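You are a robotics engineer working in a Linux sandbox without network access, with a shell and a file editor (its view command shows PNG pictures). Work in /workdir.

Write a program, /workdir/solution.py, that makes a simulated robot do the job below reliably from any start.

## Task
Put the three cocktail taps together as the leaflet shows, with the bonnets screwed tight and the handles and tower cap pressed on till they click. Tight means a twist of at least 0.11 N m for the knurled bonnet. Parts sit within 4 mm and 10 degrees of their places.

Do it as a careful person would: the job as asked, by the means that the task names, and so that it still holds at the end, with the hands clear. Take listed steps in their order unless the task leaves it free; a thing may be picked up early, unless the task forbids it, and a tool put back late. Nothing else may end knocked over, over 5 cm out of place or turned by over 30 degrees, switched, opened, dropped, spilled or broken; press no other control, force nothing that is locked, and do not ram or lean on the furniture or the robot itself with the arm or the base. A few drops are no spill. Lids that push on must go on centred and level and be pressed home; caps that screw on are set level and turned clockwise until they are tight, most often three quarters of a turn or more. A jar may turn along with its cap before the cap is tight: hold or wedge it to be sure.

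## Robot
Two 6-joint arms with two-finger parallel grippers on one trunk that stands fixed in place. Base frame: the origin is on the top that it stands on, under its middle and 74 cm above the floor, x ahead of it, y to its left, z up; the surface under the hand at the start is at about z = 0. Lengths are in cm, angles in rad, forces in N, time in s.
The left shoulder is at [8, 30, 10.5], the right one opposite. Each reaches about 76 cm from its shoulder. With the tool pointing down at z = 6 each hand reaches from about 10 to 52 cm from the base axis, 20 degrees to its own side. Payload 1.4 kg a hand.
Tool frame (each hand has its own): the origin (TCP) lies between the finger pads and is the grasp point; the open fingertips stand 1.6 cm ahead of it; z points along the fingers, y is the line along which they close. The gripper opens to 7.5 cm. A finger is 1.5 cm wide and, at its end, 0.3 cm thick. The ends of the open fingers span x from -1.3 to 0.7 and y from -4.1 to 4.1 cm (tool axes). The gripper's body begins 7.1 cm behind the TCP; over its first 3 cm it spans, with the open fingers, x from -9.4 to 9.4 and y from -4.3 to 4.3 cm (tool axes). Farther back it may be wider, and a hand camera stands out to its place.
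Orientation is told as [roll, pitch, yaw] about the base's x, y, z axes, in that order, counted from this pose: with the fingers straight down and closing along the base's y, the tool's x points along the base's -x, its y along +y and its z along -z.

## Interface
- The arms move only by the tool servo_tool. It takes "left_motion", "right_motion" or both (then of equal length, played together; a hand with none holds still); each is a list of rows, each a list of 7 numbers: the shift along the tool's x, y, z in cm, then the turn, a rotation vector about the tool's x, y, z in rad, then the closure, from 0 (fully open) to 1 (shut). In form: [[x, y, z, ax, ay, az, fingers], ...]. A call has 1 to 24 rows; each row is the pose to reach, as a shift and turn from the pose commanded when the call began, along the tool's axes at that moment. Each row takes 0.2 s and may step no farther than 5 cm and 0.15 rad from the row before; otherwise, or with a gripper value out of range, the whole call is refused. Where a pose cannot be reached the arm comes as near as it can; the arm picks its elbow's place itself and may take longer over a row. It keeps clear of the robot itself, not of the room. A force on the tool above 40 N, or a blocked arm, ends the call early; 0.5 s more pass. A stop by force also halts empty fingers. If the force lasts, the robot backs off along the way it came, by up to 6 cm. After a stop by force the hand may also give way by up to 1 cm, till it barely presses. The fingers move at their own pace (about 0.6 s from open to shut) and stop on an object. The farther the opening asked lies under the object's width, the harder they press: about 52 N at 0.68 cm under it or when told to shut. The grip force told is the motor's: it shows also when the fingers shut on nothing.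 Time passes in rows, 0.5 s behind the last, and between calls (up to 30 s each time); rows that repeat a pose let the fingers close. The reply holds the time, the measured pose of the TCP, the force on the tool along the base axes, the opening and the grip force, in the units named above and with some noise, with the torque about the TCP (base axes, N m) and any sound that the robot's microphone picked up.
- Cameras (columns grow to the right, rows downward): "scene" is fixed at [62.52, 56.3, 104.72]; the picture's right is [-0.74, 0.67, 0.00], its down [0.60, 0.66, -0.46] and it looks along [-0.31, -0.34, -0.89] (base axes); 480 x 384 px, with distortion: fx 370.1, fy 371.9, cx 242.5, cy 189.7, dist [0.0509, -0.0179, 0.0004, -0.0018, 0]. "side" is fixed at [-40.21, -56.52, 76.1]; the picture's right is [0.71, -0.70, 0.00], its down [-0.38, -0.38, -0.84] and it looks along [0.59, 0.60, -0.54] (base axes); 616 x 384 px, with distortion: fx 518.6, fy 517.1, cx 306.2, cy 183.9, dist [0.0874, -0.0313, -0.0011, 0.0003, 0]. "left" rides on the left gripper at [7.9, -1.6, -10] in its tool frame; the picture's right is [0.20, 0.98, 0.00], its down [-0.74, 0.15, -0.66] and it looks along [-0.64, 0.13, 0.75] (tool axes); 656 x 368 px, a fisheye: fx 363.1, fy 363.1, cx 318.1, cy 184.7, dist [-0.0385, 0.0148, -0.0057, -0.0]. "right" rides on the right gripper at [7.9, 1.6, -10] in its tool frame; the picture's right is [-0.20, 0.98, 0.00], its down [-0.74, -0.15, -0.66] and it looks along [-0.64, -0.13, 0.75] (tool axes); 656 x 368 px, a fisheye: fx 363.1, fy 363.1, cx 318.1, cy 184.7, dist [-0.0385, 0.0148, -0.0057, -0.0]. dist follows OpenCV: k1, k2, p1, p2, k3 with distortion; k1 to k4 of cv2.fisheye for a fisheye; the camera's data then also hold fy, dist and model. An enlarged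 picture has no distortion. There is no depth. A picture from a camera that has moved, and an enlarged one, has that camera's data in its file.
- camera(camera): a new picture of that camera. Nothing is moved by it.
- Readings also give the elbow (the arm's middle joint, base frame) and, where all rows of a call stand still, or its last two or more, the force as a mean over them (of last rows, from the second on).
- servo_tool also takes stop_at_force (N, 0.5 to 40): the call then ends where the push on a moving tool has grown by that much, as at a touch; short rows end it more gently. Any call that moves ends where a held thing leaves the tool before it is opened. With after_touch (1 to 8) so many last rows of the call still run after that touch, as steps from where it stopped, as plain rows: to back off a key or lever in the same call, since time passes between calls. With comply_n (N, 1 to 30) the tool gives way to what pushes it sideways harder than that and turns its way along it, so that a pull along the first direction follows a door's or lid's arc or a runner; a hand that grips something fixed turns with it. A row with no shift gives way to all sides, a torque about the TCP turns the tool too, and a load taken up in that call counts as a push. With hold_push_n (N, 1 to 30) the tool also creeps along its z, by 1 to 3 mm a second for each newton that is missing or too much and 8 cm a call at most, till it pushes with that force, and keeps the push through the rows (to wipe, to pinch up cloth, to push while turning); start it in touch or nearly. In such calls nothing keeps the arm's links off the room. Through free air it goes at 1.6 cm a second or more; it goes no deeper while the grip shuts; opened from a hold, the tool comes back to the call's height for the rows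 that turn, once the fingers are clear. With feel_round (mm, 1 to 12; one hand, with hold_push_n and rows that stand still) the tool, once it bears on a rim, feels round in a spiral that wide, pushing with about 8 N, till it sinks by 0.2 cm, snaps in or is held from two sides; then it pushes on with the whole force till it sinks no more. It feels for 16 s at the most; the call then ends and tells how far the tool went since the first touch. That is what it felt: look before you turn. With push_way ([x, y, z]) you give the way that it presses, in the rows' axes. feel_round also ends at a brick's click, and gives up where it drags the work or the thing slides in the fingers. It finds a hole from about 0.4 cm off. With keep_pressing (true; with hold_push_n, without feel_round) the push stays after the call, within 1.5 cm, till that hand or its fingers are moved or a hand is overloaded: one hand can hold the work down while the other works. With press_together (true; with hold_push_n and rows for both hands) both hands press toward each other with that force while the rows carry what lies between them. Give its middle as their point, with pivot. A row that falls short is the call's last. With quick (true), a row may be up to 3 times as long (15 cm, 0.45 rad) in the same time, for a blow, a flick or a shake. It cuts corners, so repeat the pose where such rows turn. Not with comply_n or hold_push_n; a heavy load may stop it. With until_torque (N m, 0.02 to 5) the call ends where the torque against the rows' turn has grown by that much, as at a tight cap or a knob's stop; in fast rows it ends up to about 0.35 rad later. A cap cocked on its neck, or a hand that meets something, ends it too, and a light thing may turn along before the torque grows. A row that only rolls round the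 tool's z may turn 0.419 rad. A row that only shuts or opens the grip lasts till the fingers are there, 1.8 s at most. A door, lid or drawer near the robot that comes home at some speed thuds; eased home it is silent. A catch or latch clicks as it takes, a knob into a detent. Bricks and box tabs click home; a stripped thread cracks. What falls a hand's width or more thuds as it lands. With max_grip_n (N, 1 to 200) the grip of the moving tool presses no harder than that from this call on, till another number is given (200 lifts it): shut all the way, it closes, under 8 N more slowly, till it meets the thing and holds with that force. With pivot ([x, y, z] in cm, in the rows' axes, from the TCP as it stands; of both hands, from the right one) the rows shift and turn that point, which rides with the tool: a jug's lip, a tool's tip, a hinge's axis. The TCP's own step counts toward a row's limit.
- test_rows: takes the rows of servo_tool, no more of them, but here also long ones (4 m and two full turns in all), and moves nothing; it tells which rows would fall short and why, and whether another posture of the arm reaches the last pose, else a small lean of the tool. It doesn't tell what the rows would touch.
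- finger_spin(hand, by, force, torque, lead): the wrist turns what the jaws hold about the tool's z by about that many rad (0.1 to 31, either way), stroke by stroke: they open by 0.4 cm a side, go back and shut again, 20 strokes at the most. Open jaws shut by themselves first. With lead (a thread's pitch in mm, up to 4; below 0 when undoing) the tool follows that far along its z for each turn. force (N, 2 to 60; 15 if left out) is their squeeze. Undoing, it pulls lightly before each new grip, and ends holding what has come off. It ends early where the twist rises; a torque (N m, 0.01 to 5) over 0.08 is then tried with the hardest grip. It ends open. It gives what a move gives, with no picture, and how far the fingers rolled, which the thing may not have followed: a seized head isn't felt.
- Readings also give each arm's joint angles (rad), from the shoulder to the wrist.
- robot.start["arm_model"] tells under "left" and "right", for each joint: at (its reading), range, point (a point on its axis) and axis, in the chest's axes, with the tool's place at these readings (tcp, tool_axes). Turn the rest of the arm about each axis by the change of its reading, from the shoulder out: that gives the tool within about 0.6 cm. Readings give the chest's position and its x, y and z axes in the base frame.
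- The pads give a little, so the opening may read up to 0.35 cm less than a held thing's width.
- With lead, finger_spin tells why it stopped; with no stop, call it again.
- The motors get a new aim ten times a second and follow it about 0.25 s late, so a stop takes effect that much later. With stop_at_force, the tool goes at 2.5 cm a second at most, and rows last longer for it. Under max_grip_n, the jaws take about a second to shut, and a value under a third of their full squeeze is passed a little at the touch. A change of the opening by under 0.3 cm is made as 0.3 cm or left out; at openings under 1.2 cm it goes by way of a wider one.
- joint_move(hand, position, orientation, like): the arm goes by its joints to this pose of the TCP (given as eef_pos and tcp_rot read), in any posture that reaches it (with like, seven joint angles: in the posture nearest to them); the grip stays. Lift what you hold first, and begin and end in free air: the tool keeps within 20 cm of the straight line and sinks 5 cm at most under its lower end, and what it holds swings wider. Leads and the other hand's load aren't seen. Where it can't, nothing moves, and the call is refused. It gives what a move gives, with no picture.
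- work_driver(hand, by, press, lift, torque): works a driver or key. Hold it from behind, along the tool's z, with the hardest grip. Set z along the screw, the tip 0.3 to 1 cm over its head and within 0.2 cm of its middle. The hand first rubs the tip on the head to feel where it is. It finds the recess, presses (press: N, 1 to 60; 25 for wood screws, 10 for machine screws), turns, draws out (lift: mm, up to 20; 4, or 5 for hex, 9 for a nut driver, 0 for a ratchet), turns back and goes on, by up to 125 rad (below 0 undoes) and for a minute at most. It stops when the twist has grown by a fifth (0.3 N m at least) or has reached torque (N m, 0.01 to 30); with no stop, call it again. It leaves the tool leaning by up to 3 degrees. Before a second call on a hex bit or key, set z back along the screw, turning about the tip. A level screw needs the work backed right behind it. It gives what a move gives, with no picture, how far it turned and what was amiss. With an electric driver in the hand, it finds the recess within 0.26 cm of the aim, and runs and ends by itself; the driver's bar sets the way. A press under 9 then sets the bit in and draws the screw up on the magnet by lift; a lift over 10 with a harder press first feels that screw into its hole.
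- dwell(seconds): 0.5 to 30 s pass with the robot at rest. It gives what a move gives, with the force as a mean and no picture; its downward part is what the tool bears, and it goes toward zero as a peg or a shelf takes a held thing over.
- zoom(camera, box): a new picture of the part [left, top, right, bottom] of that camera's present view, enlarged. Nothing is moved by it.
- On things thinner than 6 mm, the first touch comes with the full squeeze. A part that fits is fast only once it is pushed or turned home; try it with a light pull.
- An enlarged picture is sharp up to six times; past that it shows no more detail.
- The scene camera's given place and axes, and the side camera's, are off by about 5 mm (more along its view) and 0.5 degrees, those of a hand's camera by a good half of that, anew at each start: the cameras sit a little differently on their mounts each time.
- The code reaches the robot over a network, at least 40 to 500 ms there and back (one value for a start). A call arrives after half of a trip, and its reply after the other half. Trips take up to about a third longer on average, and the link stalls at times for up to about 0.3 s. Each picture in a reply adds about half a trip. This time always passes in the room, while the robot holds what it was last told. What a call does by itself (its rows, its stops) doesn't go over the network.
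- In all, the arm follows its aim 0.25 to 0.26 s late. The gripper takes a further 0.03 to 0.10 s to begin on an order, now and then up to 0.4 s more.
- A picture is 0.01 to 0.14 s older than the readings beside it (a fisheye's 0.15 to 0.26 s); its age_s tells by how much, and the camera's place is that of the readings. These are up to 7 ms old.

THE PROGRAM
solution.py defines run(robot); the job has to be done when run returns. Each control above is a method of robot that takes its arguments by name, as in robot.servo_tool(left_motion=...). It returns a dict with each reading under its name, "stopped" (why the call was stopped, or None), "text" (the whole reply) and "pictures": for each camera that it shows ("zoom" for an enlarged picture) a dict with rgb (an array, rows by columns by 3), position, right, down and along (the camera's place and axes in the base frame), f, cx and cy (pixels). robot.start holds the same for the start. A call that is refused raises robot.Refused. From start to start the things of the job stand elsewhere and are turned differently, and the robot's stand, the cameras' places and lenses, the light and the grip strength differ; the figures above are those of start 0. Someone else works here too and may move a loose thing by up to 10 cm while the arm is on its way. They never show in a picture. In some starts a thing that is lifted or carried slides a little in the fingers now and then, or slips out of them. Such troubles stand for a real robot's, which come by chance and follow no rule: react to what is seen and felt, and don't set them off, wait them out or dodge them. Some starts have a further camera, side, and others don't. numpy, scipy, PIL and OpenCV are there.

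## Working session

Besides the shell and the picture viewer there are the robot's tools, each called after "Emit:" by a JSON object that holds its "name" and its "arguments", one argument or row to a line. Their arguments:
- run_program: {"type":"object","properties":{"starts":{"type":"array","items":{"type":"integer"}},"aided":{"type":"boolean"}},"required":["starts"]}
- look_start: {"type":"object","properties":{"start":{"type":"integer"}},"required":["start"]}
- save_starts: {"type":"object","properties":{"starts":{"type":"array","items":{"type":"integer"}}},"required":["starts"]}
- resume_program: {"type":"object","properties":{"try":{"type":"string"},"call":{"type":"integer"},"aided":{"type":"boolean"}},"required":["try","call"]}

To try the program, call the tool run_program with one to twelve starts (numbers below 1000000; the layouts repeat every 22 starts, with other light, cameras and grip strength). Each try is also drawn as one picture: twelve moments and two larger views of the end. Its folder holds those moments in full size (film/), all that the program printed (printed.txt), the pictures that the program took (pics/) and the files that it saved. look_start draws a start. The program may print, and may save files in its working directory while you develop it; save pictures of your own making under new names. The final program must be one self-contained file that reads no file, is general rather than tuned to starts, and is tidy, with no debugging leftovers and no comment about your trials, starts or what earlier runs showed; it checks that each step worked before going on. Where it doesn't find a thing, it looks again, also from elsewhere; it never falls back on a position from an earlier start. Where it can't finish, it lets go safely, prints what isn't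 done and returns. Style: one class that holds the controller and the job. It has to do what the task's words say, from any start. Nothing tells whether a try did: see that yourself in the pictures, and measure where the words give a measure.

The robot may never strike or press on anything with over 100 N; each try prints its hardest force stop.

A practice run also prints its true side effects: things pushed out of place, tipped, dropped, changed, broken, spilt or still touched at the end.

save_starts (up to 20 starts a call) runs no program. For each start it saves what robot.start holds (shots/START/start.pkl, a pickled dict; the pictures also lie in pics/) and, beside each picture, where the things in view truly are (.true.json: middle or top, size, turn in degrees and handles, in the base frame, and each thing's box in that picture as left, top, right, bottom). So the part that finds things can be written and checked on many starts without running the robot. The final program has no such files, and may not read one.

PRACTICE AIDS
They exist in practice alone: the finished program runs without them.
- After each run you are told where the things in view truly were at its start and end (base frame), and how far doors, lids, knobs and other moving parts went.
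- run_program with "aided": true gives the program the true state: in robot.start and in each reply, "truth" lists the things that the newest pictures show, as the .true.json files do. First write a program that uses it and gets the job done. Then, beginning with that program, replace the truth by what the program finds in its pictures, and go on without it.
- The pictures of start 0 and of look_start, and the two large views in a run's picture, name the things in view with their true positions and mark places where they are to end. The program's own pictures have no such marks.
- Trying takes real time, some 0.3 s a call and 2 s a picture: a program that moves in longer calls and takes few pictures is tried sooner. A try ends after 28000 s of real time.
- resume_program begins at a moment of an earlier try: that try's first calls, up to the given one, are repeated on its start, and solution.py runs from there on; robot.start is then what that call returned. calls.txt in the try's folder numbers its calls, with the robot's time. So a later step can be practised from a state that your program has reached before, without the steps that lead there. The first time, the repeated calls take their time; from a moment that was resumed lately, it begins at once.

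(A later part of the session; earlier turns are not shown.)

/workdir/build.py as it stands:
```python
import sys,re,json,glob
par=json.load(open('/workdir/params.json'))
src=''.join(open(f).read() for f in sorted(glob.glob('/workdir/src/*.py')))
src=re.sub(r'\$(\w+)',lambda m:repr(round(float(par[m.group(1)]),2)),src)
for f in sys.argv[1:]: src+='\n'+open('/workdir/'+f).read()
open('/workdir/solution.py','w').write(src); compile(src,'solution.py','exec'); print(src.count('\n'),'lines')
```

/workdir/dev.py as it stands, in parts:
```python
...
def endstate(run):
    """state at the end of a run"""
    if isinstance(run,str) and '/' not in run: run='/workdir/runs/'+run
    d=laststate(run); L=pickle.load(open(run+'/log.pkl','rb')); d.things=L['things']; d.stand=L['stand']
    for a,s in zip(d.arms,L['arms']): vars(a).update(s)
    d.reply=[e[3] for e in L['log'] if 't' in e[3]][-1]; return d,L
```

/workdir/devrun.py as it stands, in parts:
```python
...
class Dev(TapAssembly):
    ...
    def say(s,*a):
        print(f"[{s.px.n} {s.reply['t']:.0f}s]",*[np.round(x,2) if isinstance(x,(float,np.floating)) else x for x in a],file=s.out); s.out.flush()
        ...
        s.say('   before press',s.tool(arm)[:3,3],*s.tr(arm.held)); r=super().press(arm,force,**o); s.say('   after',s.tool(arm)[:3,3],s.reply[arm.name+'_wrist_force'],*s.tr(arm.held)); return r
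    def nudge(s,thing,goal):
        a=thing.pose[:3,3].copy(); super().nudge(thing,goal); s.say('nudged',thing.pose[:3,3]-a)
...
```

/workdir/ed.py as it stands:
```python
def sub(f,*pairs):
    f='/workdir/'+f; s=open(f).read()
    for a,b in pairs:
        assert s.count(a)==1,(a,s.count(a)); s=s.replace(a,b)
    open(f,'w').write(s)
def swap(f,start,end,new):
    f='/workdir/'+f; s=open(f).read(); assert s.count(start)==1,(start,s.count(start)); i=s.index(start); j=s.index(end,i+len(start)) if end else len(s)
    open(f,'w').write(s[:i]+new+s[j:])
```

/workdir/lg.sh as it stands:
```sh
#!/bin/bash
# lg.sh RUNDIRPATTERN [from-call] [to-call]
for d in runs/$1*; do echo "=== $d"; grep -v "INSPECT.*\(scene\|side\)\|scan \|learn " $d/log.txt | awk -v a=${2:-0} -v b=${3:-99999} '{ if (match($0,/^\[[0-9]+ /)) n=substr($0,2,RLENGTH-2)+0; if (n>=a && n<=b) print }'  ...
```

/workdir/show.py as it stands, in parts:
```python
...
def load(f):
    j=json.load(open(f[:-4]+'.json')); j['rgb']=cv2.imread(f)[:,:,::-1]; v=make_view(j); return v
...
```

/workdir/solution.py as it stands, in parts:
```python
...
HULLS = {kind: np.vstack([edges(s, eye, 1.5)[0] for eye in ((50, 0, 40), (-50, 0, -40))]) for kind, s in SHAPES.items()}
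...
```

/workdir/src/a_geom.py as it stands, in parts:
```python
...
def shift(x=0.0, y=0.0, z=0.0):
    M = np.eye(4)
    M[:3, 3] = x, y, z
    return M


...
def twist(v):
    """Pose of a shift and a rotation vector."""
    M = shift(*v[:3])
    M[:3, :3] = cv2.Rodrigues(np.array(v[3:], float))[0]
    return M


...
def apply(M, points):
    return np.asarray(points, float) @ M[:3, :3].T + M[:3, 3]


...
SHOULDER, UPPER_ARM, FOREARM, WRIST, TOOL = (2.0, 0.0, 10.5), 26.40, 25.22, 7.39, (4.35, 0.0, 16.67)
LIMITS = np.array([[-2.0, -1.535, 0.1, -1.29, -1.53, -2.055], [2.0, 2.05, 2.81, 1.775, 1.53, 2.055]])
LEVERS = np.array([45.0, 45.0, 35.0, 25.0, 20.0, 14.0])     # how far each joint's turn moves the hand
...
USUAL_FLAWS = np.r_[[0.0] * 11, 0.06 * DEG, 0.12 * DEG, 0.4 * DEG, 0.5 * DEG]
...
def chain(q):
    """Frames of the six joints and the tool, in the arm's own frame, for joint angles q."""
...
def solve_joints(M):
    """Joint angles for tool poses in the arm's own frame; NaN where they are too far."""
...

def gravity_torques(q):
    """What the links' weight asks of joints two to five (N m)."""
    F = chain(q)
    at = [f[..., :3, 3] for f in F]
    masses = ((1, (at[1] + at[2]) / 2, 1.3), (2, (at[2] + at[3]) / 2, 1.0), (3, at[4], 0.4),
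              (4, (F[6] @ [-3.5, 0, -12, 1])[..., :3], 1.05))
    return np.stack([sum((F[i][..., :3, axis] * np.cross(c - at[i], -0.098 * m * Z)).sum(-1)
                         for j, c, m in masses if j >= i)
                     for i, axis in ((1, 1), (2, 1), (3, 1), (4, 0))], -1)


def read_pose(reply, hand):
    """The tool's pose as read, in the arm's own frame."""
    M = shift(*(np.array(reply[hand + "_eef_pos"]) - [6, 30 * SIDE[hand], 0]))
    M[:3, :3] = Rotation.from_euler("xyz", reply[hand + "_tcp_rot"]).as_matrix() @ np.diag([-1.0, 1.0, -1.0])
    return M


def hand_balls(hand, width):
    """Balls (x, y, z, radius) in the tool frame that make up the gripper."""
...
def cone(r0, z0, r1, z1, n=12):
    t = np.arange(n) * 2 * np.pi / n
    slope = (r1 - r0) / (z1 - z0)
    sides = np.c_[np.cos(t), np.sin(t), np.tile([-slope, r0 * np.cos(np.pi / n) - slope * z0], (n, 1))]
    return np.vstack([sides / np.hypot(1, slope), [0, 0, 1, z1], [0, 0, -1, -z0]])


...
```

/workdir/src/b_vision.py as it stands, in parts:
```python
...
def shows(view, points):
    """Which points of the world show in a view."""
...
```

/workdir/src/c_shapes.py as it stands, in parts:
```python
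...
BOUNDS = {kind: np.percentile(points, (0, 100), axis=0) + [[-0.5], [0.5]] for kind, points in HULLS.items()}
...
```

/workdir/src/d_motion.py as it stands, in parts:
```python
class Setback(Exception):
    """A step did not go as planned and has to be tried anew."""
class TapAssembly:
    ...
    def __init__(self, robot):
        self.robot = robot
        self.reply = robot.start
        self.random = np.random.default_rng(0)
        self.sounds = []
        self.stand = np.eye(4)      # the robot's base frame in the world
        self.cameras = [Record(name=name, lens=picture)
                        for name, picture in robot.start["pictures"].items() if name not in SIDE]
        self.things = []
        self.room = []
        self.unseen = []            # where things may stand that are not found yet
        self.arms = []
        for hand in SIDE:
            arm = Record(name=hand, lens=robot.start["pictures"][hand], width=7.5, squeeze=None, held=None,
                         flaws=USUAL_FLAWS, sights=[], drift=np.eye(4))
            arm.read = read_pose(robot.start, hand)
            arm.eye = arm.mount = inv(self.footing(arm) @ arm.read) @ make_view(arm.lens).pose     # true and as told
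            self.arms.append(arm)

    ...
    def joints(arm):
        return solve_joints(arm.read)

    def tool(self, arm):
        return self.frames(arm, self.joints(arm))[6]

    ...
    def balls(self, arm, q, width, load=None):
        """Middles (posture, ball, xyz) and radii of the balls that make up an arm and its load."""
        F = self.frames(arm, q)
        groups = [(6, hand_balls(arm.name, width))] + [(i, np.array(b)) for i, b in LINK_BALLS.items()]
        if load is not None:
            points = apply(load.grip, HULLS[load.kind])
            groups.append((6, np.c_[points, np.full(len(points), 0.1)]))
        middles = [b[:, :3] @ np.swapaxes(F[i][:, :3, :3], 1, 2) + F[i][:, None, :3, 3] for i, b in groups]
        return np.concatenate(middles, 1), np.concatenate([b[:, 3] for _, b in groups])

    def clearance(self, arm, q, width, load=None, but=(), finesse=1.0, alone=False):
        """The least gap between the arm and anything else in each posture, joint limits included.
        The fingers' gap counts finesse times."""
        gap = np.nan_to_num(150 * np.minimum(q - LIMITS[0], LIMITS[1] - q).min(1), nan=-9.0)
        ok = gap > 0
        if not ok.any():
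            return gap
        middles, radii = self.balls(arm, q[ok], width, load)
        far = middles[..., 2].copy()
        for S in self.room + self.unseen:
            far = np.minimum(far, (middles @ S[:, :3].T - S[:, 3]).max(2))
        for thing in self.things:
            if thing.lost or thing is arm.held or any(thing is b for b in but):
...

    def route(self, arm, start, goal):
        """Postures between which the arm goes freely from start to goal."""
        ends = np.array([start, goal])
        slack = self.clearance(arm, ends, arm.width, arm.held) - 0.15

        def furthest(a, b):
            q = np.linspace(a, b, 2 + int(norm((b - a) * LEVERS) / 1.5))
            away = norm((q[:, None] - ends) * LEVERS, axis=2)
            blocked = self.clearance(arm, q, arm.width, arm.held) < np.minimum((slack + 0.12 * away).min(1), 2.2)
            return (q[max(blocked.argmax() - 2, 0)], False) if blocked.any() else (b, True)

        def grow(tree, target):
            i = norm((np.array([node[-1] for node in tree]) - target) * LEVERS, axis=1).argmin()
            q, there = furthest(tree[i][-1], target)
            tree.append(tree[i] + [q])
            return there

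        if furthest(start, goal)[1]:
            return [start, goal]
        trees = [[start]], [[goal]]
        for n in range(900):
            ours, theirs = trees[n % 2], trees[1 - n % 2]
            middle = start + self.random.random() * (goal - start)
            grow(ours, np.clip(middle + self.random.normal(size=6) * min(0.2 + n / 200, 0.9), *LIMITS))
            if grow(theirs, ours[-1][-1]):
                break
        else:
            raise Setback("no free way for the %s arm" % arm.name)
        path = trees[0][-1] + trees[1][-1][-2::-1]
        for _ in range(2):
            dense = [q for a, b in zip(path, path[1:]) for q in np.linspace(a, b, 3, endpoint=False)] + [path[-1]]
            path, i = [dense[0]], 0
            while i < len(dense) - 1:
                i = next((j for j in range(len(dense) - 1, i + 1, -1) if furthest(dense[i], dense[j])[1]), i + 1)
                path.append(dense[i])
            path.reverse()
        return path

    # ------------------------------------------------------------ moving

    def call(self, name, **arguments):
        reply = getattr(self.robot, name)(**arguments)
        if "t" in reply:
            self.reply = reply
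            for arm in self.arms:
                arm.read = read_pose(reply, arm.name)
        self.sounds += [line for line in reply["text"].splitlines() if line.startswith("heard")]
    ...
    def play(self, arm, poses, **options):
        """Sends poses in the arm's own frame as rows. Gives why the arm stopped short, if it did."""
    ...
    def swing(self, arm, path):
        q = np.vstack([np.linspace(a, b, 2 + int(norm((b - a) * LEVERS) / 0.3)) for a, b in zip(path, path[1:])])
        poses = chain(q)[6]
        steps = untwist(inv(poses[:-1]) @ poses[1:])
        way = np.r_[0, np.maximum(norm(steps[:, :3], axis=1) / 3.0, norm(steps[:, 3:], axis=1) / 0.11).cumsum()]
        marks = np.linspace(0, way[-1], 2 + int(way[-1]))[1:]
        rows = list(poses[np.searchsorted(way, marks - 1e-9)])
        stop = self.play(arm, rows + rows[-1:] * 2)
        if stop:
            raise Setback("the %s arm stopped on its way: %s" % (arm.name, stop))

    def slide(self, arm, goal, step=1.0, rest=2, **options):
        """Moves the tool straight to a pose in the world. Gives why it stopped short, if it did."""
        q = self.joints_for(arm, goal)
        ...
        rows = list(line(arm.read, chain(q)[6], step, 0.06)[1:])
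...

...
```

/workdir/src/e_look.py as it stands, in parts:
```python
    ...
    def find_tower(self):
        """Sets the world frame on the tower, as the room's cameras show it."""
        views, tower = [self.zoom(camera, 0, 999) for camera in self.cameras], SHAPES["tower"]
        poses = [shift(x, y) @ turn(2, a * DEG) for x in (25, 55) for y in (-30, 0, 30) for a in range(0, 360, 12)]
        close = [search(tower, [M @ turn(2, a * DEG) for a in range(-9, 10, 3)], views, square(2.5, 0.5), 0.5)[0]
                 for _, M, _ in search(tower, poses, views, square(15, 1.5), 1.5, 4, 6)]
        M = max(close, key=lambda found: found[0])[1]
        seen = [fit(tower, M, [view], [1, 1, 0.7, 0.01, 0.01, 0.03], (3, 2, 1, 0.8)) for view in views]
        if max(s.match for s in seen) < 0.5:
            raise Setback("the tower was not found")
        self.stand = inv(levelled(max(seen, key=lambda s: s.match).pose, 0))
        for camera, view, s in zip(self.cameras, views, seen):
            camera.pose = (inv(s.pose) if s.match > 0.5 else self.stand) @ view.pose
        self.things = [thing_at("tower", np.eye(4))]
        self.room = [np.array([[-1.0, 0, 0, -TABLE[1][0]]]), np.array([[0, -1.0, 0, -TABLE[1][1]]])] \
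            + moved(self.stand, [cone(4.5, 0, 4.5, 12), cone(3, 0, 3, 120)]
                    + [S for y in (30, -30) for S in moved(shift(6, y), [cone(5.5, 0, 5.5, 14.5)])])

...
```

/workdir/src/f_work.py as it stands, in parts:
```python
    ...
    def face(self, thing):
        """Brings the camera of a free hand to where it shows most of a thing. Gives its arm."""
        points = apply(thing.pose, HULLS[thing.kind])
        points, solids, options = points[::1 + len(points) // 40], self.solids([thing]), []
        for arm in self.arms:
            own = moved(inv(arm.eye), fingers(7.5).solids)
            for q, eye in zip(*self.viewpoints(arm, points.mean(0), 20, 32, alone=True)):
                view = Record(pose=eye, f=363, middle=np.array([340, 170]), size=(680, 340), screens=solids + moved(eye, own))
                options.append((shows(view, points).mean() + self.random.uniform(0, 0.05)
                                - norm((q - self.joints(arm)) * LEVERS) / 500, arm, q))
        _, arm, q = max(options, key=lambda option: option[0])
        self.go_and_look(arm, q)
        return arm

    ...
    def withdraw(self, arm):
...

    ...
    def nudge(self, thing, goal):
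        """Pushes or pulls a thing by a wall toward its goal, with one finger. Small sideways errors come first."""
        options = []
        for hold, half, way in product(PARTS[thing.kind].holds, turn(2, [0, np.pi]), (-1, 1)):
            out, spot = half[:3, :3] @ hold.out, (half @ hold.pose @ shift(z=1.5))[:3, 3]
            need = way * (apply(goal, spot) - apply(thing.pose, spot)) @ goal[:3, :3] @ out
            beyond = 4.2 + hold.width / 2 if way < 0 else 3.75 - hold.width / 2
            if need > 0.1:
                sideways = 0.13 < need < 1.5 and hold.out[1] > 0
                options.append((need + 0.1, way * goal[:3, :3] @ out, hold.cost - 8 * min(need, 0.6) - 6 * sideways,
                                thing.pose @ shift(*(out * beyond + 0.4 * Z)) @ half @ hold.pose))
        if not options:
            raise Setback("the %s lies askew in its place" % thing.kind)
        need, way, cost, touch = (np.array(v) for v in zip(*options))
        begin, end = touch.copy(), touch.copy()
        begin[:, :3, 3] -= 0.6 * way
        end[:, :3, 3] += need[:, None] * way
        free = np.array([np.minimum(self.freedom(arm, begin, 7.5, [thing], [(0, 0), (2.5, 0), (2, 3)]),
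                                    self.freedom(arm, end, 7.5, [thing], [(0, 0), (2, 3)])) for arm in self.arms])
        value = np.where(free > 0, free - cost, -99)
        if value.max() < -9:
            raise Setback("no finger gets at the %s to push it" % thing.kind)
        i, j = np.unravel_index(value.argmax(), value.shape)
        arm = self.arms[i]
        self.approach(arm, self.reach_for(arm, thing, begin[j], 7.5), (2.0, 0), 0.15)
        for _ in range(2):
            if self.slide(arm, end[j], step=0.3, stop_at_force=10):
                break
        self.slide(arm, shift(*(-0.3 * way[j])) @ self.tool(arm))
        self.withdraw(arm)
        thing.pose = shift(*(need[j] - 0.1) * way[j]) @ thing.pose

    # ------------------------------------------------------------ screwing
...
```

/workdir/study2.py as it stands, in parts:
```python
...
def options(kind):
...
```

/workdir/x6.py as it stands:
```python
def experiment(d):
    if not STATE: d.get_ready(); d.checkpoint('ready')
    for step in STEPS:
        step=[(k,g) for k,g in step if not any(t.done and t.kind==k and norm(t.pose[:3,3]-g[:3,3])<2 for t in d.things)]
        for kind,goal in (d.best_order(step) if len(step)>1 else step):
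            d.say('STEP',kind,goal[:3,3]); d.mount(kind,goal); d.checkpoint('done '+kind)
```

Emit:
{"name": "run_program", "arguments": {
  "starts": [6,0],
  "aided": true
}}

```text
start 6: the program ran to its end; ended at 120 s after 81 calls; force stops 0; side effects: taps tray is still touched; picture: runs/023_start6/film.png
truly, at the start (base frame, cm): drip tray middle [22.4, 43.2, 1.1], turned -107.0 degrees; drip grate middle [37.2, 42.0, 1.6], turned -97.0 degrees; negroni badge middle [40.6, -21.6, 4.7], turned -99.0 degrees; valve lever middle [36.5, -13.9, 2.8], turned -99.0 degrees; nylon bush middle [29.1, -11.8, 0.5], turned -92.0 degrees; spritz badge middle [39.5, -28.5, 4.7], turned -99.0 degrees; valve lever middle [35.4, -20.8, 2.8], turned -99.0 degrees; nylon bush middle [12.0, -11.4, 0.5], turned -74.0 degrees; mojito badge middle [41.7, -14.7, 4.7], turned -99.0 degrees; valve lever middle [34.4, -27.7, 2.8], turned -99.0 degrees; nylon bush middle [24.8, -26.9, 0.5], turned -80.0 degrees; tower cap middle [48.1, 35.6, 1.5], turned -78.0 degrees; knurled bonnet middle [15.3, -6.5, 1.1], turned -101.0 degrees; tap handle middle [46.8, -15.5, 5.5], turned -99.0 degrees; knurled bonnet middle [17.1, -24.2, 1.1], turned -96.0 degrees; tap handle middle [45.7, -22.4, 5.5], turned -99.0 degrees
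truly, at the end (base frame, cm): drip tray middle [24.5, 27.2, 59.1], turned -65.0 degrees; drip grate middle [37.2, 42.0, 1.6], turned -97.0 degrees; negroni badge middle [40.6, -21.6, 4.7], turned -99.0 degrees; valve lever middle [36.5, -13.9, 2.8], turned -99.0 degrees; nylon bush middle [29.1, -11.8, 0.5], turned -92.0 degrees; spritz badge middle [39.5, -28.5, 4.7], turned -99.0 degrees; valve lever middle [35.4, -20.8, 2.8], turned -99.0 degrees; nylon bush middle [12.0, -11.4, 0.5], turned -74.0 degrees; mojito badge middle [41.7, -14.7, 4.7], turned -99.0 degrees; valve lever middle [34.4, -27.7, 2.8], turned -99.0 degrees; nylon bush middle [24.8, -26.9, 0.5], turned -80.0 degrees; tower cap middle [48.1, 35.6, 1.5], turned -78.0 degrees; knurled bonnet middle [15.3, -6.5, 1.1], turned -101.0 degrees; tap handle middle [46.8, -15.5, 5.5], turned -99.0 degrees; knurled bonnet middle [17.1, -24.2, 1.1], turned -96.0 degrees; tap handle middle [45.7, -22.4, 5.5], turned -99.0 degrees
ine 1331, in put
    self.travel(arm, self.joints_for(arm, shift(z=depth + 1.5 + 1.5 * bool(part.aside)) @ pose))
    ~~~~~~~~~~~^^^^^^^^^^^^^^^^^^^^^^^^^^^^^^^^^^^^^^^^^^^^^^^^^^^^^^^^^^^^^^^^^^^^^^^^^^^^^^^^^
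  File "solution.py", line 834, in travel
    self.swing(arm, self.route(arm, self.joints(arm), goal))
    ~~~~~~~~~~^^^^^^^^^^^^^^^^^^^^^^^^^^^^^^^^^^^^^^^^^^^^^^
  File "solution.py", line 845, in swing
    raise Setback("the %s arm stopped on its way: %s" % (arm.name, stop))
<run_path>.Setback: the left arm stopped on its way: left hand out of reach, approached as far as the arm can

calls 81 real 132

start 0: the program ran to its end; ended at 224 s after 122 calls; force stops 0; side effects: none; picture: runs/023_start0/film.png
truly, at the start (base frame, cm): drip tray middle [20.8, 38.8, 1.1], turned -96.0 degrees; drip grate middle [36.8, 38.4, 1.6], turned -93.0 degrees; negroni badge middle [45.1, -16.4, 4.7], turned -86.0 degrees; valve lever middle [39.4, -9.7, 2.8], turned -86.0 degrees; nylon bush middle [10.6, 6.1, 0.5], turned -78.0 degrees; spritz badge middle [45.5, -23.3, 4.7], turned -86.0 degrees; valve lever middle [39.9, -16.7, 2.8], turned -86.0 degrees; nylon bush middle [11.7, -4.3, 0.5], turned -94.0 degrees; mojito badge middle [44.6, -9.4, 4.7], turned -86.0 degrees; valve lever middle [40.4, -23.7, 2.8], turned -86.0 degrees; nylon bush middle [13.5, -18.1, 0.5], turned -116.0 degrees; tower cap middle [47.0, 30.5, 1.5], turned -90.0 degrees; knurled bonnet middle [30.3, -15.0, 1.1], turned -70.0 degrees; tap handle middle [49.8, -9.0, 5.5], turned -86.0 degrees; knurled bonnet middle [15.4, -22.5, 1.1], turned -93.0 degrees; tap handle middle [50.3, -16.0, 5.5], turned -86.0 degrees
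truly, at the end (base frame, cm): drip tray middle [27.2, 10.6, 2.1], turned 91.0 degrees; drip grate middle [36.8, 38.4, 1.6], turned -93.0 degrees; negroni badge middle [45.1, -16.4, 4.7], turned -86.0 degrees; valve lever middle [39.4, -9.7, 2.8], turned -86.0 degrees; nylon bush middle [10.6, 6.1, 0.5], turned -78.0 degrees; spritz badge middle [45.5, -23.3, 4.7], turned -86.0 degrees; valve lever middle [39.9, -16.7, 2.8], turned -86.0 degrees; nylon bush middle [11.7, -4.3, 0.5], turned -94.0 degrees; mojito badge middle [44.6, -9.4, 4.7], turned -86.0 degrees; valve lever middle [40.4, -23.7, 2.8], turned -86.0 degrees; nylon bush middle [13.5, -18.1, 0.5], turned -116.0 degrees; tower cap middle [47.0, 30.5, 1.5], turned -90.0 degrees; knurled bonnet middle [30.3, -15.0, 1.1], turned -70.0 degrees; tap handle middle [49.8, -9.0, 5.5], turned -86.0 degrees; knurled bonnet middle [15.4, -22.5, 1.1], turned -93.0 degrees; tap handle middle [50.3, -16.0, 5.5], turned -86.0 degrees
^^^^^^^^^^^^
  File "solution.py", line 1204, in reach_for
    self.travel(arm, self.joints_for(arm, shift(z=2) @ pose @ shift(z=-3)))
    ~~~~~~~~~~~^^^^^^^^^^^^^^^^^^^^^^^^^^^^^^^^^^^^^^^^^^^^^^^^^^^^^^^^^^^^
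  File "solution.py", line 834, in travel
    self.swing(arm, self.route(arm, self.joints(arm), goal))
    ~~~~~~~~~~^^^^^^^^^^^^^^^^^^^^^^^^^^^^^^^^^^^^^^^^^^^^^^
  File "solution.py", line 845, in swing
    raise Setback("the %s arm stopped on its way: %s" % (arm.name, stop))
<run_path>.Setback: the left arm stopped on its way: left hand out of reach, approached as far as the arm can

calls 122 real 210
```

```bash
cd /workdir; W=330 ./lg.sh 023_start6 70 | grep -v "^ " ; W=330 ./lg.sh 023_start0 55 | grep -v "^ "
cat > t6.py <<'EOF'
from dev import *
for run in sys.argv[1:]:
    L=pickle.load(open('runs/'+run+'/log.pkl','rb')); ms=[e for e in L['log'] if e[1]=='servo_tool']; e=ms[-1]; p=ms[-2]; h='left' if 'left_motion' in e[2] else 'right'
    A=read_pose(p[3],h); print(run,len(e[2][h+'_motion']),'rows'); 
    for r in e[2][h+'_motion']: P=A@twist(r[:6]); print(solve_joints(P),P[:3,3])
    print('end',solve_joints(read_pose(e[3],h)),e[3][h+'_joint angles']); print([l for l in e[3]['text'].split('\n') if 'reach' in l or 'joint' in l])
EOF
python3 t6.py 023_start6 023_start0
```

```text
=== runs/023_start6
[70 88s] checkpoint ready 98
[70 88s] STEP tray [-12.1 0. 0.6]
[70 88s] fetch tray left tilt 10.0 w 0.35 [1. 0. 0.]
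[74 98s] INSPECT tray left sure match 0.82 paint 0.0 share 0.78 n 202 at [-17.4 32.89 -0.18] -17.09
[78 104s] approach off mm [-0.1 0.4 0.3] deg [0.4 -0.1 -0.1] F [1.5, 2.3, 3.8] T [-0.04, 0.06, -0.01] w 2.6 0.4
[80 108s] lifted off mm [0. 0. 0.] deg [0. -0. -0.] F [0.1, 0.4, -2.9] T [0.0, -0.11, 0.01] w 0.27 50.8
[81 120s] > {} ["left hand out of reach, approached as far as the arm can: row 24 (row 24: the arm can't take that pose from this posture; short by 1.9 cm and 0.052 rad)"]
[81 120s] Traceback (most recent call last):
<run_path>.Setback: the left arm stopped on its way: left hand out of reach, approached as far as the arm can

=== runs/023_start0
[57 84s] checkpoint ready 85
[57 84s] STEP tray [-12.1 0. 0.6]
[57 84s] fetch tray left tilt 10.0 w 0.35 [1. 0. 0.]
[61 94s] INSPECT tray left sure match 0.76 paint 0.0 share 0.79 n 205 at [-18.8 28.57 -0.13] -6.07
[64 100s] approach off mm [0.1 -0. -0.6] deg [0.1 -0.1 -0. ] F [0.2, 1.2, 1.5] T [-0.02, -0.01, 0.01] w 2.51 0.1
[66 103s] lifted off mm [0. 0. 0.] deg [-0. -0. 0.] F [0.0, -0.1, -3.4] T [0.0, -0.11, -0.01] w 0.28 51.9
[70 122s] measure_grip match 0.8 149 moved mm [0.8 0. 1.5] deg [0. 1.3 0.2]
[70 122s] held true [23.1, 10.5, 5.6] [4.3, 6.8] 90.0 1
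[72 124s] sight_place match 0.82 109 moved mm [0.7 -0.3 0.2] deg [-0.1 -0.1 0.2]
[76 129s] approach off mm [0.5 -0.1 0. ] deg [0.1 -0. 0.1] F [-1.0, 0.9, -2.8] T [0.01, 0.08, 0.01] w 0.28 52.0
[77 131s] > {'stop_at_force': 8} ["stopped in row 4 (left hand): the force on the tool changed by as much as was asked; the commanded pose now lies on the row's line, as far along as the tool got"]
[77 131s] release off mm [1. 0. 0.3] deg [0.1 -0. 0.1] F [-1.0, -0.3, 0.9] T [0.07, -0.02, 0.03] w 0.28 51.9
[77 131s] true [23.7, 10.7, 2.4] [1.3, 3.5] 90.0 0
[82 138s] sight_place match 0.67 367 moved mm [-0.9 0.5 1.4] deg [0.1 0.2 0.4]
[83 138s] sight_long match 0.82 327 moved mm [8.1 2.3 2.9] deg [0. 4.4 -0.1]
[83 138s] SEEN tray [-15.12 0.23 1.2 ] up [0.4 -0.02] yaw 179.86 true [24.1, 10.7, 2.4] [1.3, 3.5] 90.0 0
[85 143s] sight_place match 0.83 258 moved mm [-2.4 -0.3 0.9] deg [0.3 0.3 0.2]
[87 147s] approach off mm [0.9 0.2 -0.1] deg [-0. 0. 0.4] F [0.6, -1.2, 0.8] T [0.01, 0.02, 0.05] w 7.45 0.1
[91 154s] nudged [0. -0.23 0. ]
[93 158s] sight_place match 0.77 267 moved mm [-0.2 -1.7 1. ] deg [-0.1 -0.1 0. ]
[94 158s] sight_long match 0.84 295 moved mm [3. 0.2 0.5] deg [-0.1 10. 0.2]
[94 158s] SEEN tray [-15.09 0.02 0.97] up [6.02 0.11] yaw -179.9 true [24.2, 10.4, 2.2] [0.6, 3.8] 90.0 7
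[98 170s] sight_place match 0.79 242 moved mm [-0.1 1.5 1.9] deg [0.4 0.4 -0.6]
[100 174s] approach off mm [-0.1 -0.1 -0.5] deg [0. 0. -0.] F [0.3, -0.2, -0.1] T [-0.04, 0.0, 0.02] w 7.5 0.1
[104 182s] nudged [2.87 -0. 0. ]
[107 192s] sight_place match 0.78 484 moved mm [0.5 2.1 -0.2] deg [-0.1 -0.4 0.3]
[108 192s] sight_long match 0.83 316 moved mm [4.4 -3.7 -0.6] deg [0. 7.8 1. ]
[108 192s] SEEN tray [-12. -0.35 0.85] up [3.74 -0.06] yaw -178.89 true [27.2, 10.5, 2.1] [0.6, 3.5] 91.0 4
[111 201s] sight_place match 0.77 315 moved mm [-2. -0.5 -0.3] deg [0. -0.1 0. ]
[113 205s] approach off mm [0.5 -0. 1.1] deg [-0. -0.3 0.3] F [-0.5, 0.2, 0.6] T [-0.02, 0.02, 0.0] w 7.45 0.0
[117 211s] nudged [0. 0.35 0. ]
[119 215s] sight_place match 0.8 384 moved mm [-1.4 -0.1 -0.5] deg [0.1 -0.1 0.1]
[120 215s] sight_long match 0.84 294 moved mm [0.3 0.4 0.9] deg [0. 8.4 0.3]
[120 215s] SEEN tray [-12.2 0.04 1.01] up [4.38 -0.1 ] yaw -178.62 true [27.2, 10.6, 2.1] [0.6, 3.5] 91.0 4
[122 224s] > {} ["left hand out of reach, approached as far as the arm can: row 5 (row 5: the arm would meet the robot's body; short by 0.8 cm and 0.07 rad)"]
[122 224s] Traceback (most recent call last):
<run_path>.Setback: the left arm stopped on its way: left hand out of reach, approached as far as the arm can

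023_start6 24 rows
[ 0.512 -0.127  1.917  1.112 -0.132 -0.679] [22.694 12.153  6.814]
[ 0.465 -0.154  1.869  1.099 -0.128 -0.652] [24.731 11.866  8.863]
[ 0.418 -0.18   1.821  1.087 -0.125 -0.625] [26.634 11.346 11.085]
[ 0.371 -0.207  1.773  1.074 -0.122 -0.598] [28.371 10.609 13.466]
[ 0.324 -0.233  1.725  1.062 -0.119 -0.571] [29.909  9.673 15.994]
[ 0.282 -0.257  1.682  1.05  -0.116 -0.547] [31.099  8.678 18.38 ]
[ 0.24  -0.281  1.639  1.039 -0.113 -0.523] [32.084  7.559 20.86 ]
[ 0.193 -0.308  1.591  1.026 -0.11  -0.496] [32.919  6.196 23.709]
[ 0.151 -0.332  1.547  1.015 -0.107 -0.472] [33.419  4.887 26.344]
[ 0.113 -0.353  1.509  1.005 -0.104 -0.45 ] [33.655  3.679 28.73 ]
[ 0.071 -0.377  1.466  0.994 -0.102 -0.426] [33.678  2.295 31.45 ]
[ 0.029 -0.401  1.422  0.982 -0.099 -0.402] [33.437  0.911 34.195]
[-0.013 -0.425  1.379  0.971 -0.096 -0.378] [32.931 -0.445 36.95 ]
[-0.051 -0.446  1.341  0.961 -0.093 -0.357] [32.26  -1.604 39.394]
[-0.093 -0.47   1.298  0.95  -0.09  -0.332] [31.258 -2.829 42.125]
[-0.131 -0.491  1.259  0.94  -0.088 -0.311] [30.154 -3.825 44.523]
[-0.173 -0.515  1.216  0.928 -0.085 -0.287] [28.683 -4.817 47.174]
[-0.21  -0.536  1.178  0.918 -0.082 -0.265] [27.181 -5.564 49.476]
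[-0.253 -0.56   1.134  0.907 -0.079 -0.241] [25.29  -6.23  51.991]
[-0.29  -0.581  1.096  0.897 -0.077 -0.22 ] [23.443 -6.648 54.149]
[-0.328 -0.603  1.058  0.887 -0.074 -0.198] [21.458 -6.887 56.221]
[-0.365 -0.624  1.019  0.877 -0.072 -0.177] [19.351 -6.934 58.199]
[-0.407 -0.648  0.976  0.865 -0.069 -0.153] [16.859 -6.742 60.298]
[ 2.697 -0.359  0.994  4.525  0.066  3.01 ] [14.559 -6.345 62.04 ]
end [-0.177 -0.646  0.943  0.903  0.144 -0.247] [0.162, -0.644, 0.0, 1.182, 0.663, 1.412, 0.253]
['left_joint angles: [0.162, -0.644, 0.0, 1.182, 0.663, 1.412, 0.253]', "left hand out of reach, approached as far as the arm can: row 24 (row 24: the arm can't take that pose from this posture; short by 1.9 cm and 0.052 rad)", 'right_joint angles: [-0.353, -0.56, 0.0, 1.805, 1.299, 1.571, 0.012]', "left joints allow a turn about the tool's z of: [0.0, 0.0]"]
023_start0 7 rows
[-0.156 -0.58   2.073  1.576 -0.043 -1.583] [13.751 -5.822 10.381]
[-0.137 -0.571  2.106  1.565  0.048 -1.61 ] [13.264 -7.015  9.814]
[-0.119 -0.563  2.139  1.554  0.139 -1.636] [12.81  -8.178  9.395]
[-0.1   -0.554  2.172  1.543  0.23  -1.663] [12.399 -9.303  9.121]
[-0.084 -0.547  2.201  1.533  0.31  -1.686] [ 12.083 -10.245   8.993]
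[-0.084 -0.547  2.201  1.533  0.31  -1.686] [ 12.083 -10.245   8.993]
[-0.084 -0.547  2.201  1.533  0.31  -1.686] [ 12.083 -10.245   8.993]
end [-0.083 -0.555  2.176  1.548  0.252 -1.653] [0.08, -0.557, 0.0, 2.417, 1.307, 1.318, 1.651]
['left_joint angles: [0.08, -0.557, 0.0, 2.417, 1.307, 1.318, 1.651]', "left hand out of reach, approached as far as the arm can: row 5 (row 5: the arm would meet the robot's body; short by 0.8 cm and 0.07 rad)", 'right_joint angles: [-0.363, -0.552, 0.0, 1.78, 1.302, 1.562, -0.003]', "left joints allow a turn about the tool's z of: [4.189, 0.0]"]
```

```bash
cd /workdir; python3 show.py r023_start0 c3 w600 82 83 107 108 119 120
```

```text
(no output)
```

View /workdir/view/a.png

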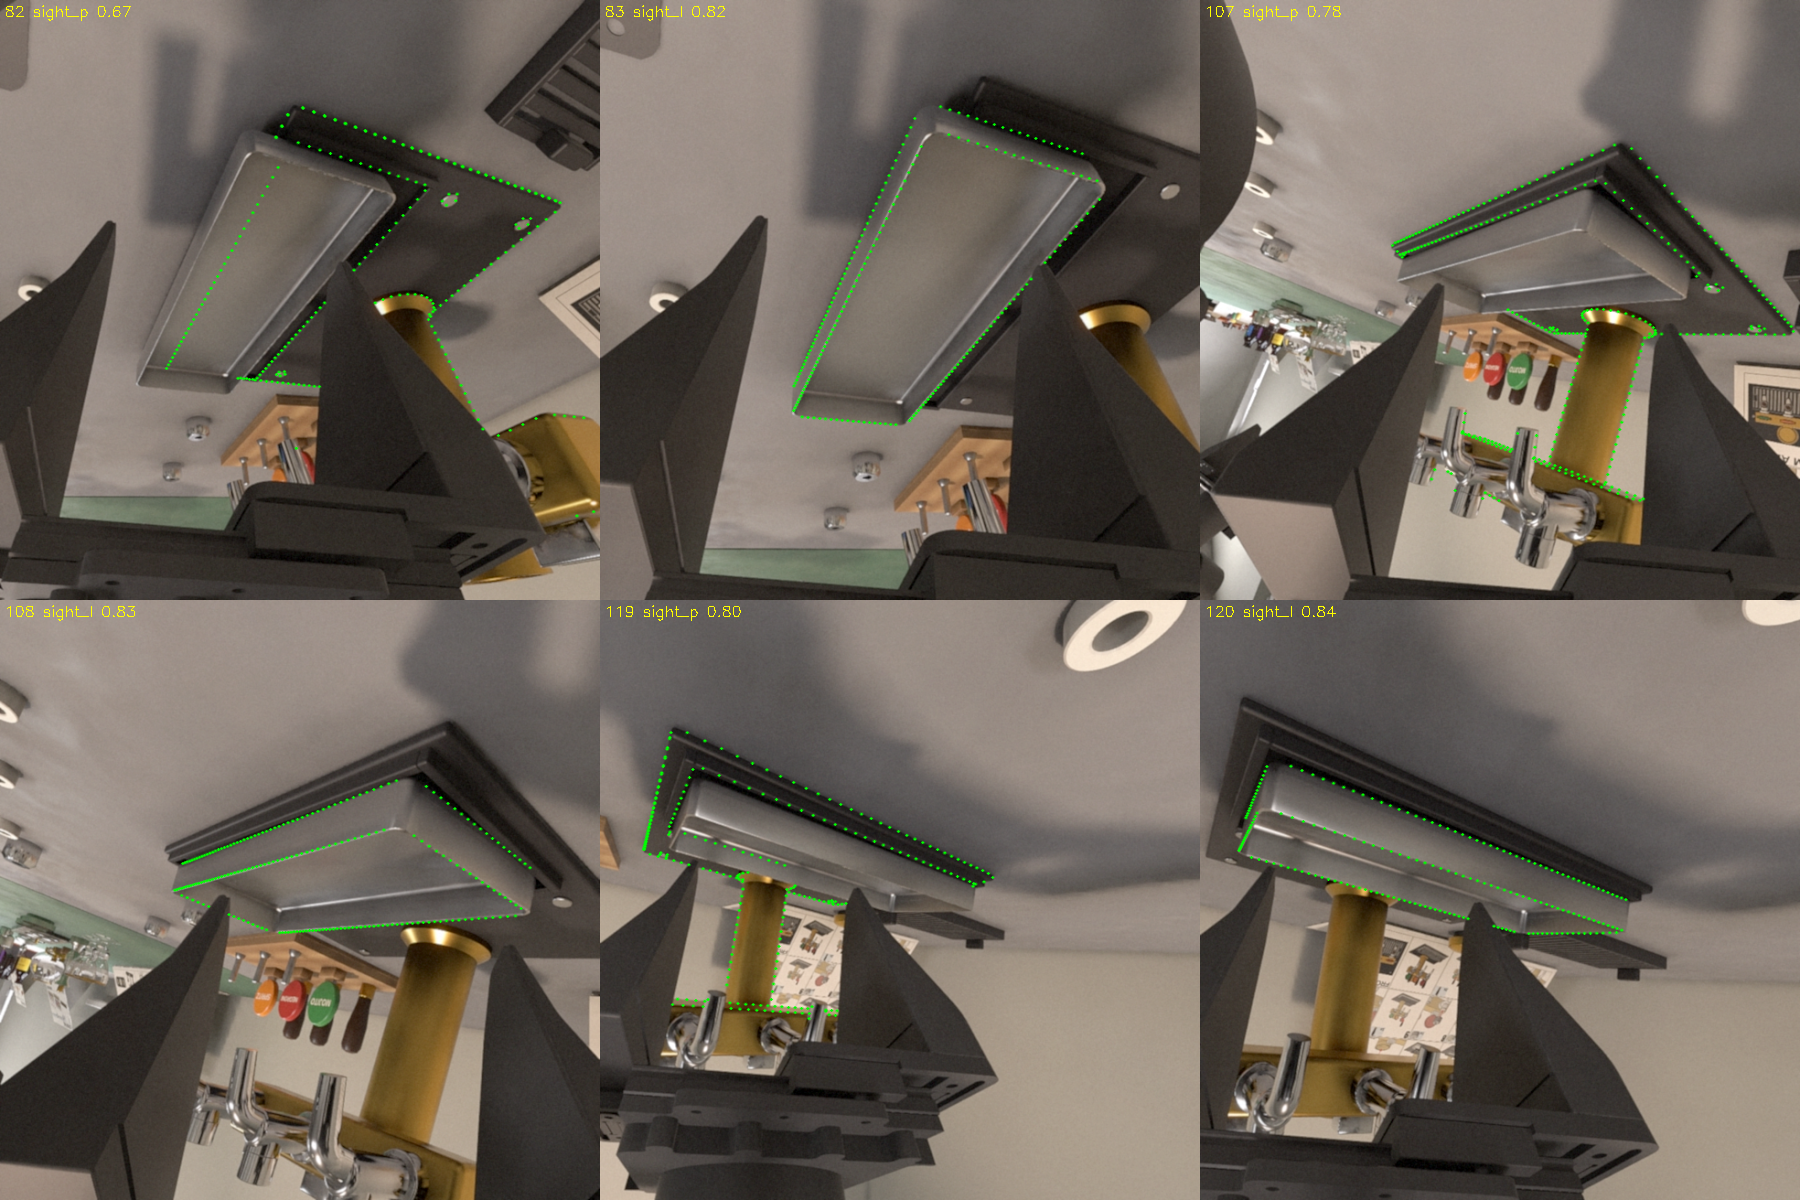

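```bash
cd /workdir; cat > t7.py <<'EOF'
from dev import *
d,L=endstate('023_start0'); arm=d.arms[0]
for q in ([-0.1,-0.554,2.172,1.543,0.23,-1.663],[-0.084,-0.547,2.201,1.533,0.31,-1.686],[-0.083,-0.555,2.176,1.548,0.252,-1.653]):
    F=chain(np.array(q)); B=hand_balls('left',7.5); P=apply(F[6],B[:,:3]); r=np.hypot(P[:,0],P[:,1])-B[:,3]
    i=np.argsort(r)[:4]; print(q,'tcp',F[6][:3,3]); print(np.c_[B[i],P[i],r[i]])
    U=apply(inv(F[1]),P); r=np.hypot(U[:,0],U[:,1])-B[:,3]; r[(U[:,2]<0)|(U[:,2]>26)]=99; i=np.argsort(r)[:3]; print(' upper',np.c_[B[i],U[i],r[i]])
print(d.clearance(arm,np.array([q]),7.5))
import time; t=time.time(); d.clearance(arm,np.array([q]*30),7.5); print(time.time()-t)
EOF
python3 t7.py; python3 show.py r023_start0 c1 w700 x 82; cp runs/023_start0/film/*11* view/b.png 2>/dev/null; ls runs/023_start0/film
```

```text
[-0.1, -0.554, 2.172, 1.543, 0.23, -1.663] tcp [12.398 -9.302  9.124]
[[-8.5    5.15  -5.5    1.2    7.487  0.269 12.772  6.292]
 [-6.     5.15  -5.5    1.2    7.485 -2.167 13.335  6.593]
 [-4.4    5.    -3.8    1.     7.563 -4.109 12.034  7.608]
 [-3.2    5.15  -5.5    1.2    7.483 -4.895 13.965  7.742]]
 upper [[-0.6    5.15  -5.5    1.2    7.391 -6.644  0.191  8.738]
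 [-2.6    2.9   -7.4    1.65   9.85  -4.07   0.208  9.008]
 [-0.7    2.9   -7.4    1.65  10.231 -5.912  0.476 10.167]]
[-0.084, -0.547, 2.201, 1.533, 0.31, -1.686] tcp [ 12.087 -10.251   9.005]
[[-8.5    5.15  -5.5    1.2    6.919 -0.628 12.121  5.747]
 [-6.     5.15  -5.5    1.2    7.041 -3.012 12.865  6.458]
 [-8.4    2.9   -7.4    1.65   9.296 -0.094 13.778  7.647]
 [-4.4    5.    -3.8    1.     7.151 -5.044 11.711  7.751]]
 upper [[ -2.6     2.9    -7.4     1.65    9.45   -4.801   0.104   8.949]
 [ -0.6     5.15   -5.5     1.2     7.158  -7.519   0.29    9.182]
 [ -4.35    0.    -10.5     3.1    12.968  -1.882   0.532  10.004]]
[-0.083, -0.555, 2.176, 1.548, 0.252, -1.653] tcp [12.281 -9.405  9.218]
[[-8.5    5.15  -5.5    1.2    7.323  0.204 12.696  6.126]
 [-6.     5.15  -5.5    1.2    7.345 -2.219 13.311  6.473]
 [-4.4    5.    -3.8    1.     7.428 -4.189 12.052  7.528]
 [-3.2    5.15  -5.5    1.2    7.369 -4.932 14.001  7.667]]
 upper [[-0.6    5.15  -5.5    1.2    7.267 -6.814  0.366  8.762]
 [-2.6    2.9   -7.4    1.65   9.716 -4.231  0.306  8.947]
 [-0.7    2.9   -7.4    1.65  10.106 -6.065  0.615 10.136]]
[1.441]
0.005624294281005859
00_0s.png
01_12s.png
02_35s.png
03_52s.png
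04_71s.png
05_89s.png
06_115s.png
07_129s.png
08_154s.png
09_172s.png
10_203s.png
11_224s.png
```

```bash
cd /workdir; cat > e1.py <<'EOF'
from ed import *
sub('src/d_motion.py',
('''        gap = np.nan_to_num(150 * np.minimum(q - LIMITS[0], LIMITS[1] - q).min(1), nan=-9.0)
''','''        wrist = SHOULDER[0] + np.sin(q[:, 1:4].cumsum(1)) @ [UPPER_ARM, FOREARM, WRIST]
        gap = np.nan_to_num(np.minimum(150 * np.minimum(q - LIMITS[0], LIMITS[1] - q).min(1), wrist - 4), nan=-9.0)
        for barred in arm.barred:
            gap = np.minimum(gap, norm((q - barred) * LEVERS, axis=1) - 3)
'''),
("flaws=USUAL_FLAWS, sights=[], drift=np.eye(4))","flaws=USUAL_FLAWS, sights=[], drift=np.eye(4), barred=[])"))
swap('src/d_motion.py','        path = trees[0][-1] + trees[1]','    # ------------------------------------------------------------ moving','''        path = np.array(trees[0][-1] + trees[1][-1][-2::-1])
        for _ in range(120):        # takes out detours, of all joints or of some
            way = np.r_[0, norm(np.diff(path, axis=0) * LEVERS, axis=1).cumsum()]
            cuts = np.sort(np.clip(self.random.uniform(-0.15, 1.15, 2), 0, 1)) * way[-1]
            marks = np.r_[cuts[0], way[(way > cuts[0]) & (way < cuts[1])], cuts[1]]
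            if len(marks) > 2:
                old = np.array([np.interp(marks, way, angles) for angles in path.T]).T
                straight = old[0] + (marks - cuts[0])[:, None] / np.ptp(cuts) * (old[-1] - old[0])
                some = self.random.random(6) < self.random.choice((0.3, 1))
                new = old[[0, -1]] if some.all() else np.where(some, straight, old)
                if all(furthest(a, b)[1] for a, b in zip(new, new[1:])):
                    path = np.vstack([path[way < cuts[0]], new, path[way > cuts[1]]])
        return list(path)

''')
sub('src/d_motion.py',('''        stop = self.play(arm, rows + rows[-1:] * 2)
        if stop:
''','''        stop = self.play(arm, rows + rows[-1:] * 2)
        if stop:
            ahead = norm((q - self.joints(arm)) * LEVERS, axis=1).argmin() + 12
            arm.barred.append(q[min(ahead, len(q) - 1)])
'''))
sub('src/e_look.py',("[cone(5.5, 0, 5.5, 14.5)]","[cone(5.5, 0, 5.5, 6), cone(5.5, 6, 6.8, 9), cone(6.8, 9, 6.8, 15)]"))
sub('src/f_work.py',("options.append((shows(view, points).mean() + self.random.uniform(0, 0.05)\n","steep = min((eye[2, 3] - points[:, 2].mean()) / norm(eye[:3, 3] - points.mean(0)), 0.8)\n                options.append((shows(view, points).mean() + 0.7 * steep + self.random.uniform(0, 0.05)\n"),
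('''                options.append((need + 0.1, way * goal[:3, :3] @ out, hold.cost - 8 * min(need, 0.6) - 6 * sideways,
''','''                sunk = apply(thing.pose, way * out * BOUNDS[thing.kind][1])[2] < goal[2, 3] + 0.25
                options.append((need + (0.4 if sunk else 0.05), way * goal[:3, :3] @ out,
                                hold.cost - 8 * min(need, 0.6) - 6 * sideways,
'''),
("step=0.3, stop_at_force=10)","step=0.3, stop_at_force=8)"),
('''        self.slide(arm, shift(*(-0.3 * way[j])) @ self.tool(arm))
        self.withdraw(arm)
        thing.pose = shift(*(need[j] - 0.1) * way[j]) @ thing.pose
''','''        self.slide(arm, shift(*(-0.3 * way[j])) @ self.tool(arm))
        self.withdraw(arm)
        thing.pose = shift(*way[j] * max((goal - thing.pose)[:3, 3] @ way[j], 0)) @ thing.pose
'''))
sub('devrun.py',("""    def nudge(s""","""    def route(s,arm,a,b):
        t=time.time(); p=super().route(arm,a,b); L=norm(np.diff(p,axis=0)*LEVERS,axis=1).sum(); D=norm((b-a)*LEVERS)
        if L>D+25: s.say('detour',arm.name,round(D),round(L),len(p),round(time.time()-t,1))
        return p
    def nudge(s"""))
EOF
python3 e1.py; python3 build.py devrun.py x6.py
cat > t7.py <<'EOF'
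from dev import *
d,L=endstate('023_start6'); arm=d.arms[0]
for a in d.arms: a.barred=[]
a=np.array([0.55,-0.1,1.96,1.12,-0.13,-0.7]); b=np.array([-1.02,-0.13,1.92,1.17,0.1,0.53])
for i in range(4):
    t=time.time(); p=np.array(d.route(arm,a,b)); print(len(p),norm(np.diff(p,axis=0)*LEVERS,axis=1).sum(),norm((b-a)*LEVERS),time.time()-t,chain(p)[6][:,2,3].max())
EOF
python3 t7.py
```

```text
1646 lines
34 118.94334245880127 72.90031481413507 6.745935440063477 39.62850060651003
34 148.7234792402201 72.90031481413507 13.7812180519104 43.06251247076903
32 156.208811594569 72.90031481413507 11.11650276184082 45.36282022242192
26 122.26041356350052 72.90031481413507 7.5081868171691895 42.553061050244246
```

```bash
cd /workdir; cat > e1.py <<'EOF'
from ed import *
swap('src/d_motion.py','    def route(','    # ------------------------------------------------------------ moving','''    def route(self, arm, start, goal):
        """Postures between which the arm goes freely from start to goal."""
        ends = np.array([start, goal])
        slack = self.clearance(arm, ends, arm.width, arm.held) - 0.15

        def blocked(q):
            away = norm((q[:, None] - ends) * LEVERS, axis=2)
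            return self.clearance(arm, q, arm.width, arm.held) < np.minimum((slack + 0.12 * away).min(1), 2.2)

        def free(path):
            q = spaced(path, 1.5)
            return not (blocked(q[2::5]).any() or blocked(q).any())

        def grow(tree, target):
            branch = min(tree, key=lambda branch: norm((branch[-1] - target) * LEVERS))
            q = spaced([branch[-1], target], 1.5)
            stops = np.flatnonzero(blocked(q))
            tree.append(branch + [q[max(stops[0] - 2, 0)] if len(stops) else target])
            return not len(stops)

        if free(ends):
            return ends
        vias = start + self.random.random((600, 1)) * (goal - start) \\
            + self.random.normal(size=(600, 6)) * self.random.uniform(0.05, 0.6, (600, 1))
        vias = vias[~blocked(vias)]
        vias = vias[norm((vias[:, None] - ends) * LEVERS, axis=2).sum(1).argsort()]
        path = next((path for via in vias[::3] if free(path := np.array([start, via, goal]))), None)
        trees = [[start]], [[goal]]
        for n in range(3 * len(vias) if path is None else 0):
            ours, theirs = trees[n % 2], trees[1 - n % 2]
            grow(ours, vias[n // 3] + self.random.normal(size=6) * 0.2)
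            if grow(theirs, ours[-1][-1]):
                path = np.array(trees[0][-1] + trees[1][-1][-2::-1])
                break
        if path is None:
            raise Setback("no free way for the %s arm" % arm.name)
        for _ in range(12 * len(path)):         # takes out detours, of all joints or of some
            q = spaced(path, 5)
            i, j = np.sort(self.random.integers(len(q), size=2))
            some = self.random.random(6) < self.random.choice((0.3, 1))
            q[i:j + 1] = np.where(some, np.linspace(q[i], q[j], j + 1 - i), q[i:j + 1])
            if j > i + 1 and free(q[i:j + 1]):
                path = q
        return path

''')
sub('src/d_motion.py',("q = np.vstack([np.linspace(a, b, 2 + int(norm((b - a) * LEVERS) / 0.3)) for a, b in zip(path, path[1:])])","q = spaced(path, 0.3)"))
sub('src/a_geom.py',('''def gravity_torques''','''def spaced(path, step):
    """Postures along a path of postures, at most a step apart."""
    return np.vstack([np.linspace(a, b, 1 + int(norm((b - a) * LEVERS) / step), endpoint=False)
                      for a, b in zip(path, path[1:])] + [path[-1]])


def gravity_torques'''))
sub('src/d_motion.py',('''            points = apply(load.grip, HULLS[load.kind])
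''','''            points = HULLS[load.kind]
            cell = max(np.ptp(points, axis=0).max() / 12, 0.7)
            points = apply(load.grip, points[np.unique(np.round(points / cell), axis=0, return_index=True)[1]])
'''))
EOF
python3 e1.py; sed -i 's/return not (blocked(q\[2::5\]).any() or blocked(q).any())/return not (blocked(q[::5]).any() or blocked(q).any())/' src/d_motion.py; python3 build.py devrun.py x6.py; sed -i 's/range(12 \* len(path))/range(min(12 * len(path), 90))/' src/d_motion.py; python3 t7.py; python3 build.py devrun.py x6.py
```

```text
1657 lines
1657 linesTraceback (most recent call last):
  File "/workdir/t7.py", line 6, in <module>
    t=time.time(); p=np.array(d.route(arm,a,b)); print(len(p),norm(np.diff(p,axis=0)*LEVERS,axis=1).sum(),norm((b-a)*LEVERS),time.time()-t,chain(p)[6][:,2,3].max())
                              ~~~~~~~^^^^^^^^^
  File "<string>", line 159, in route
dev.Setback: no free way for the left arm
```

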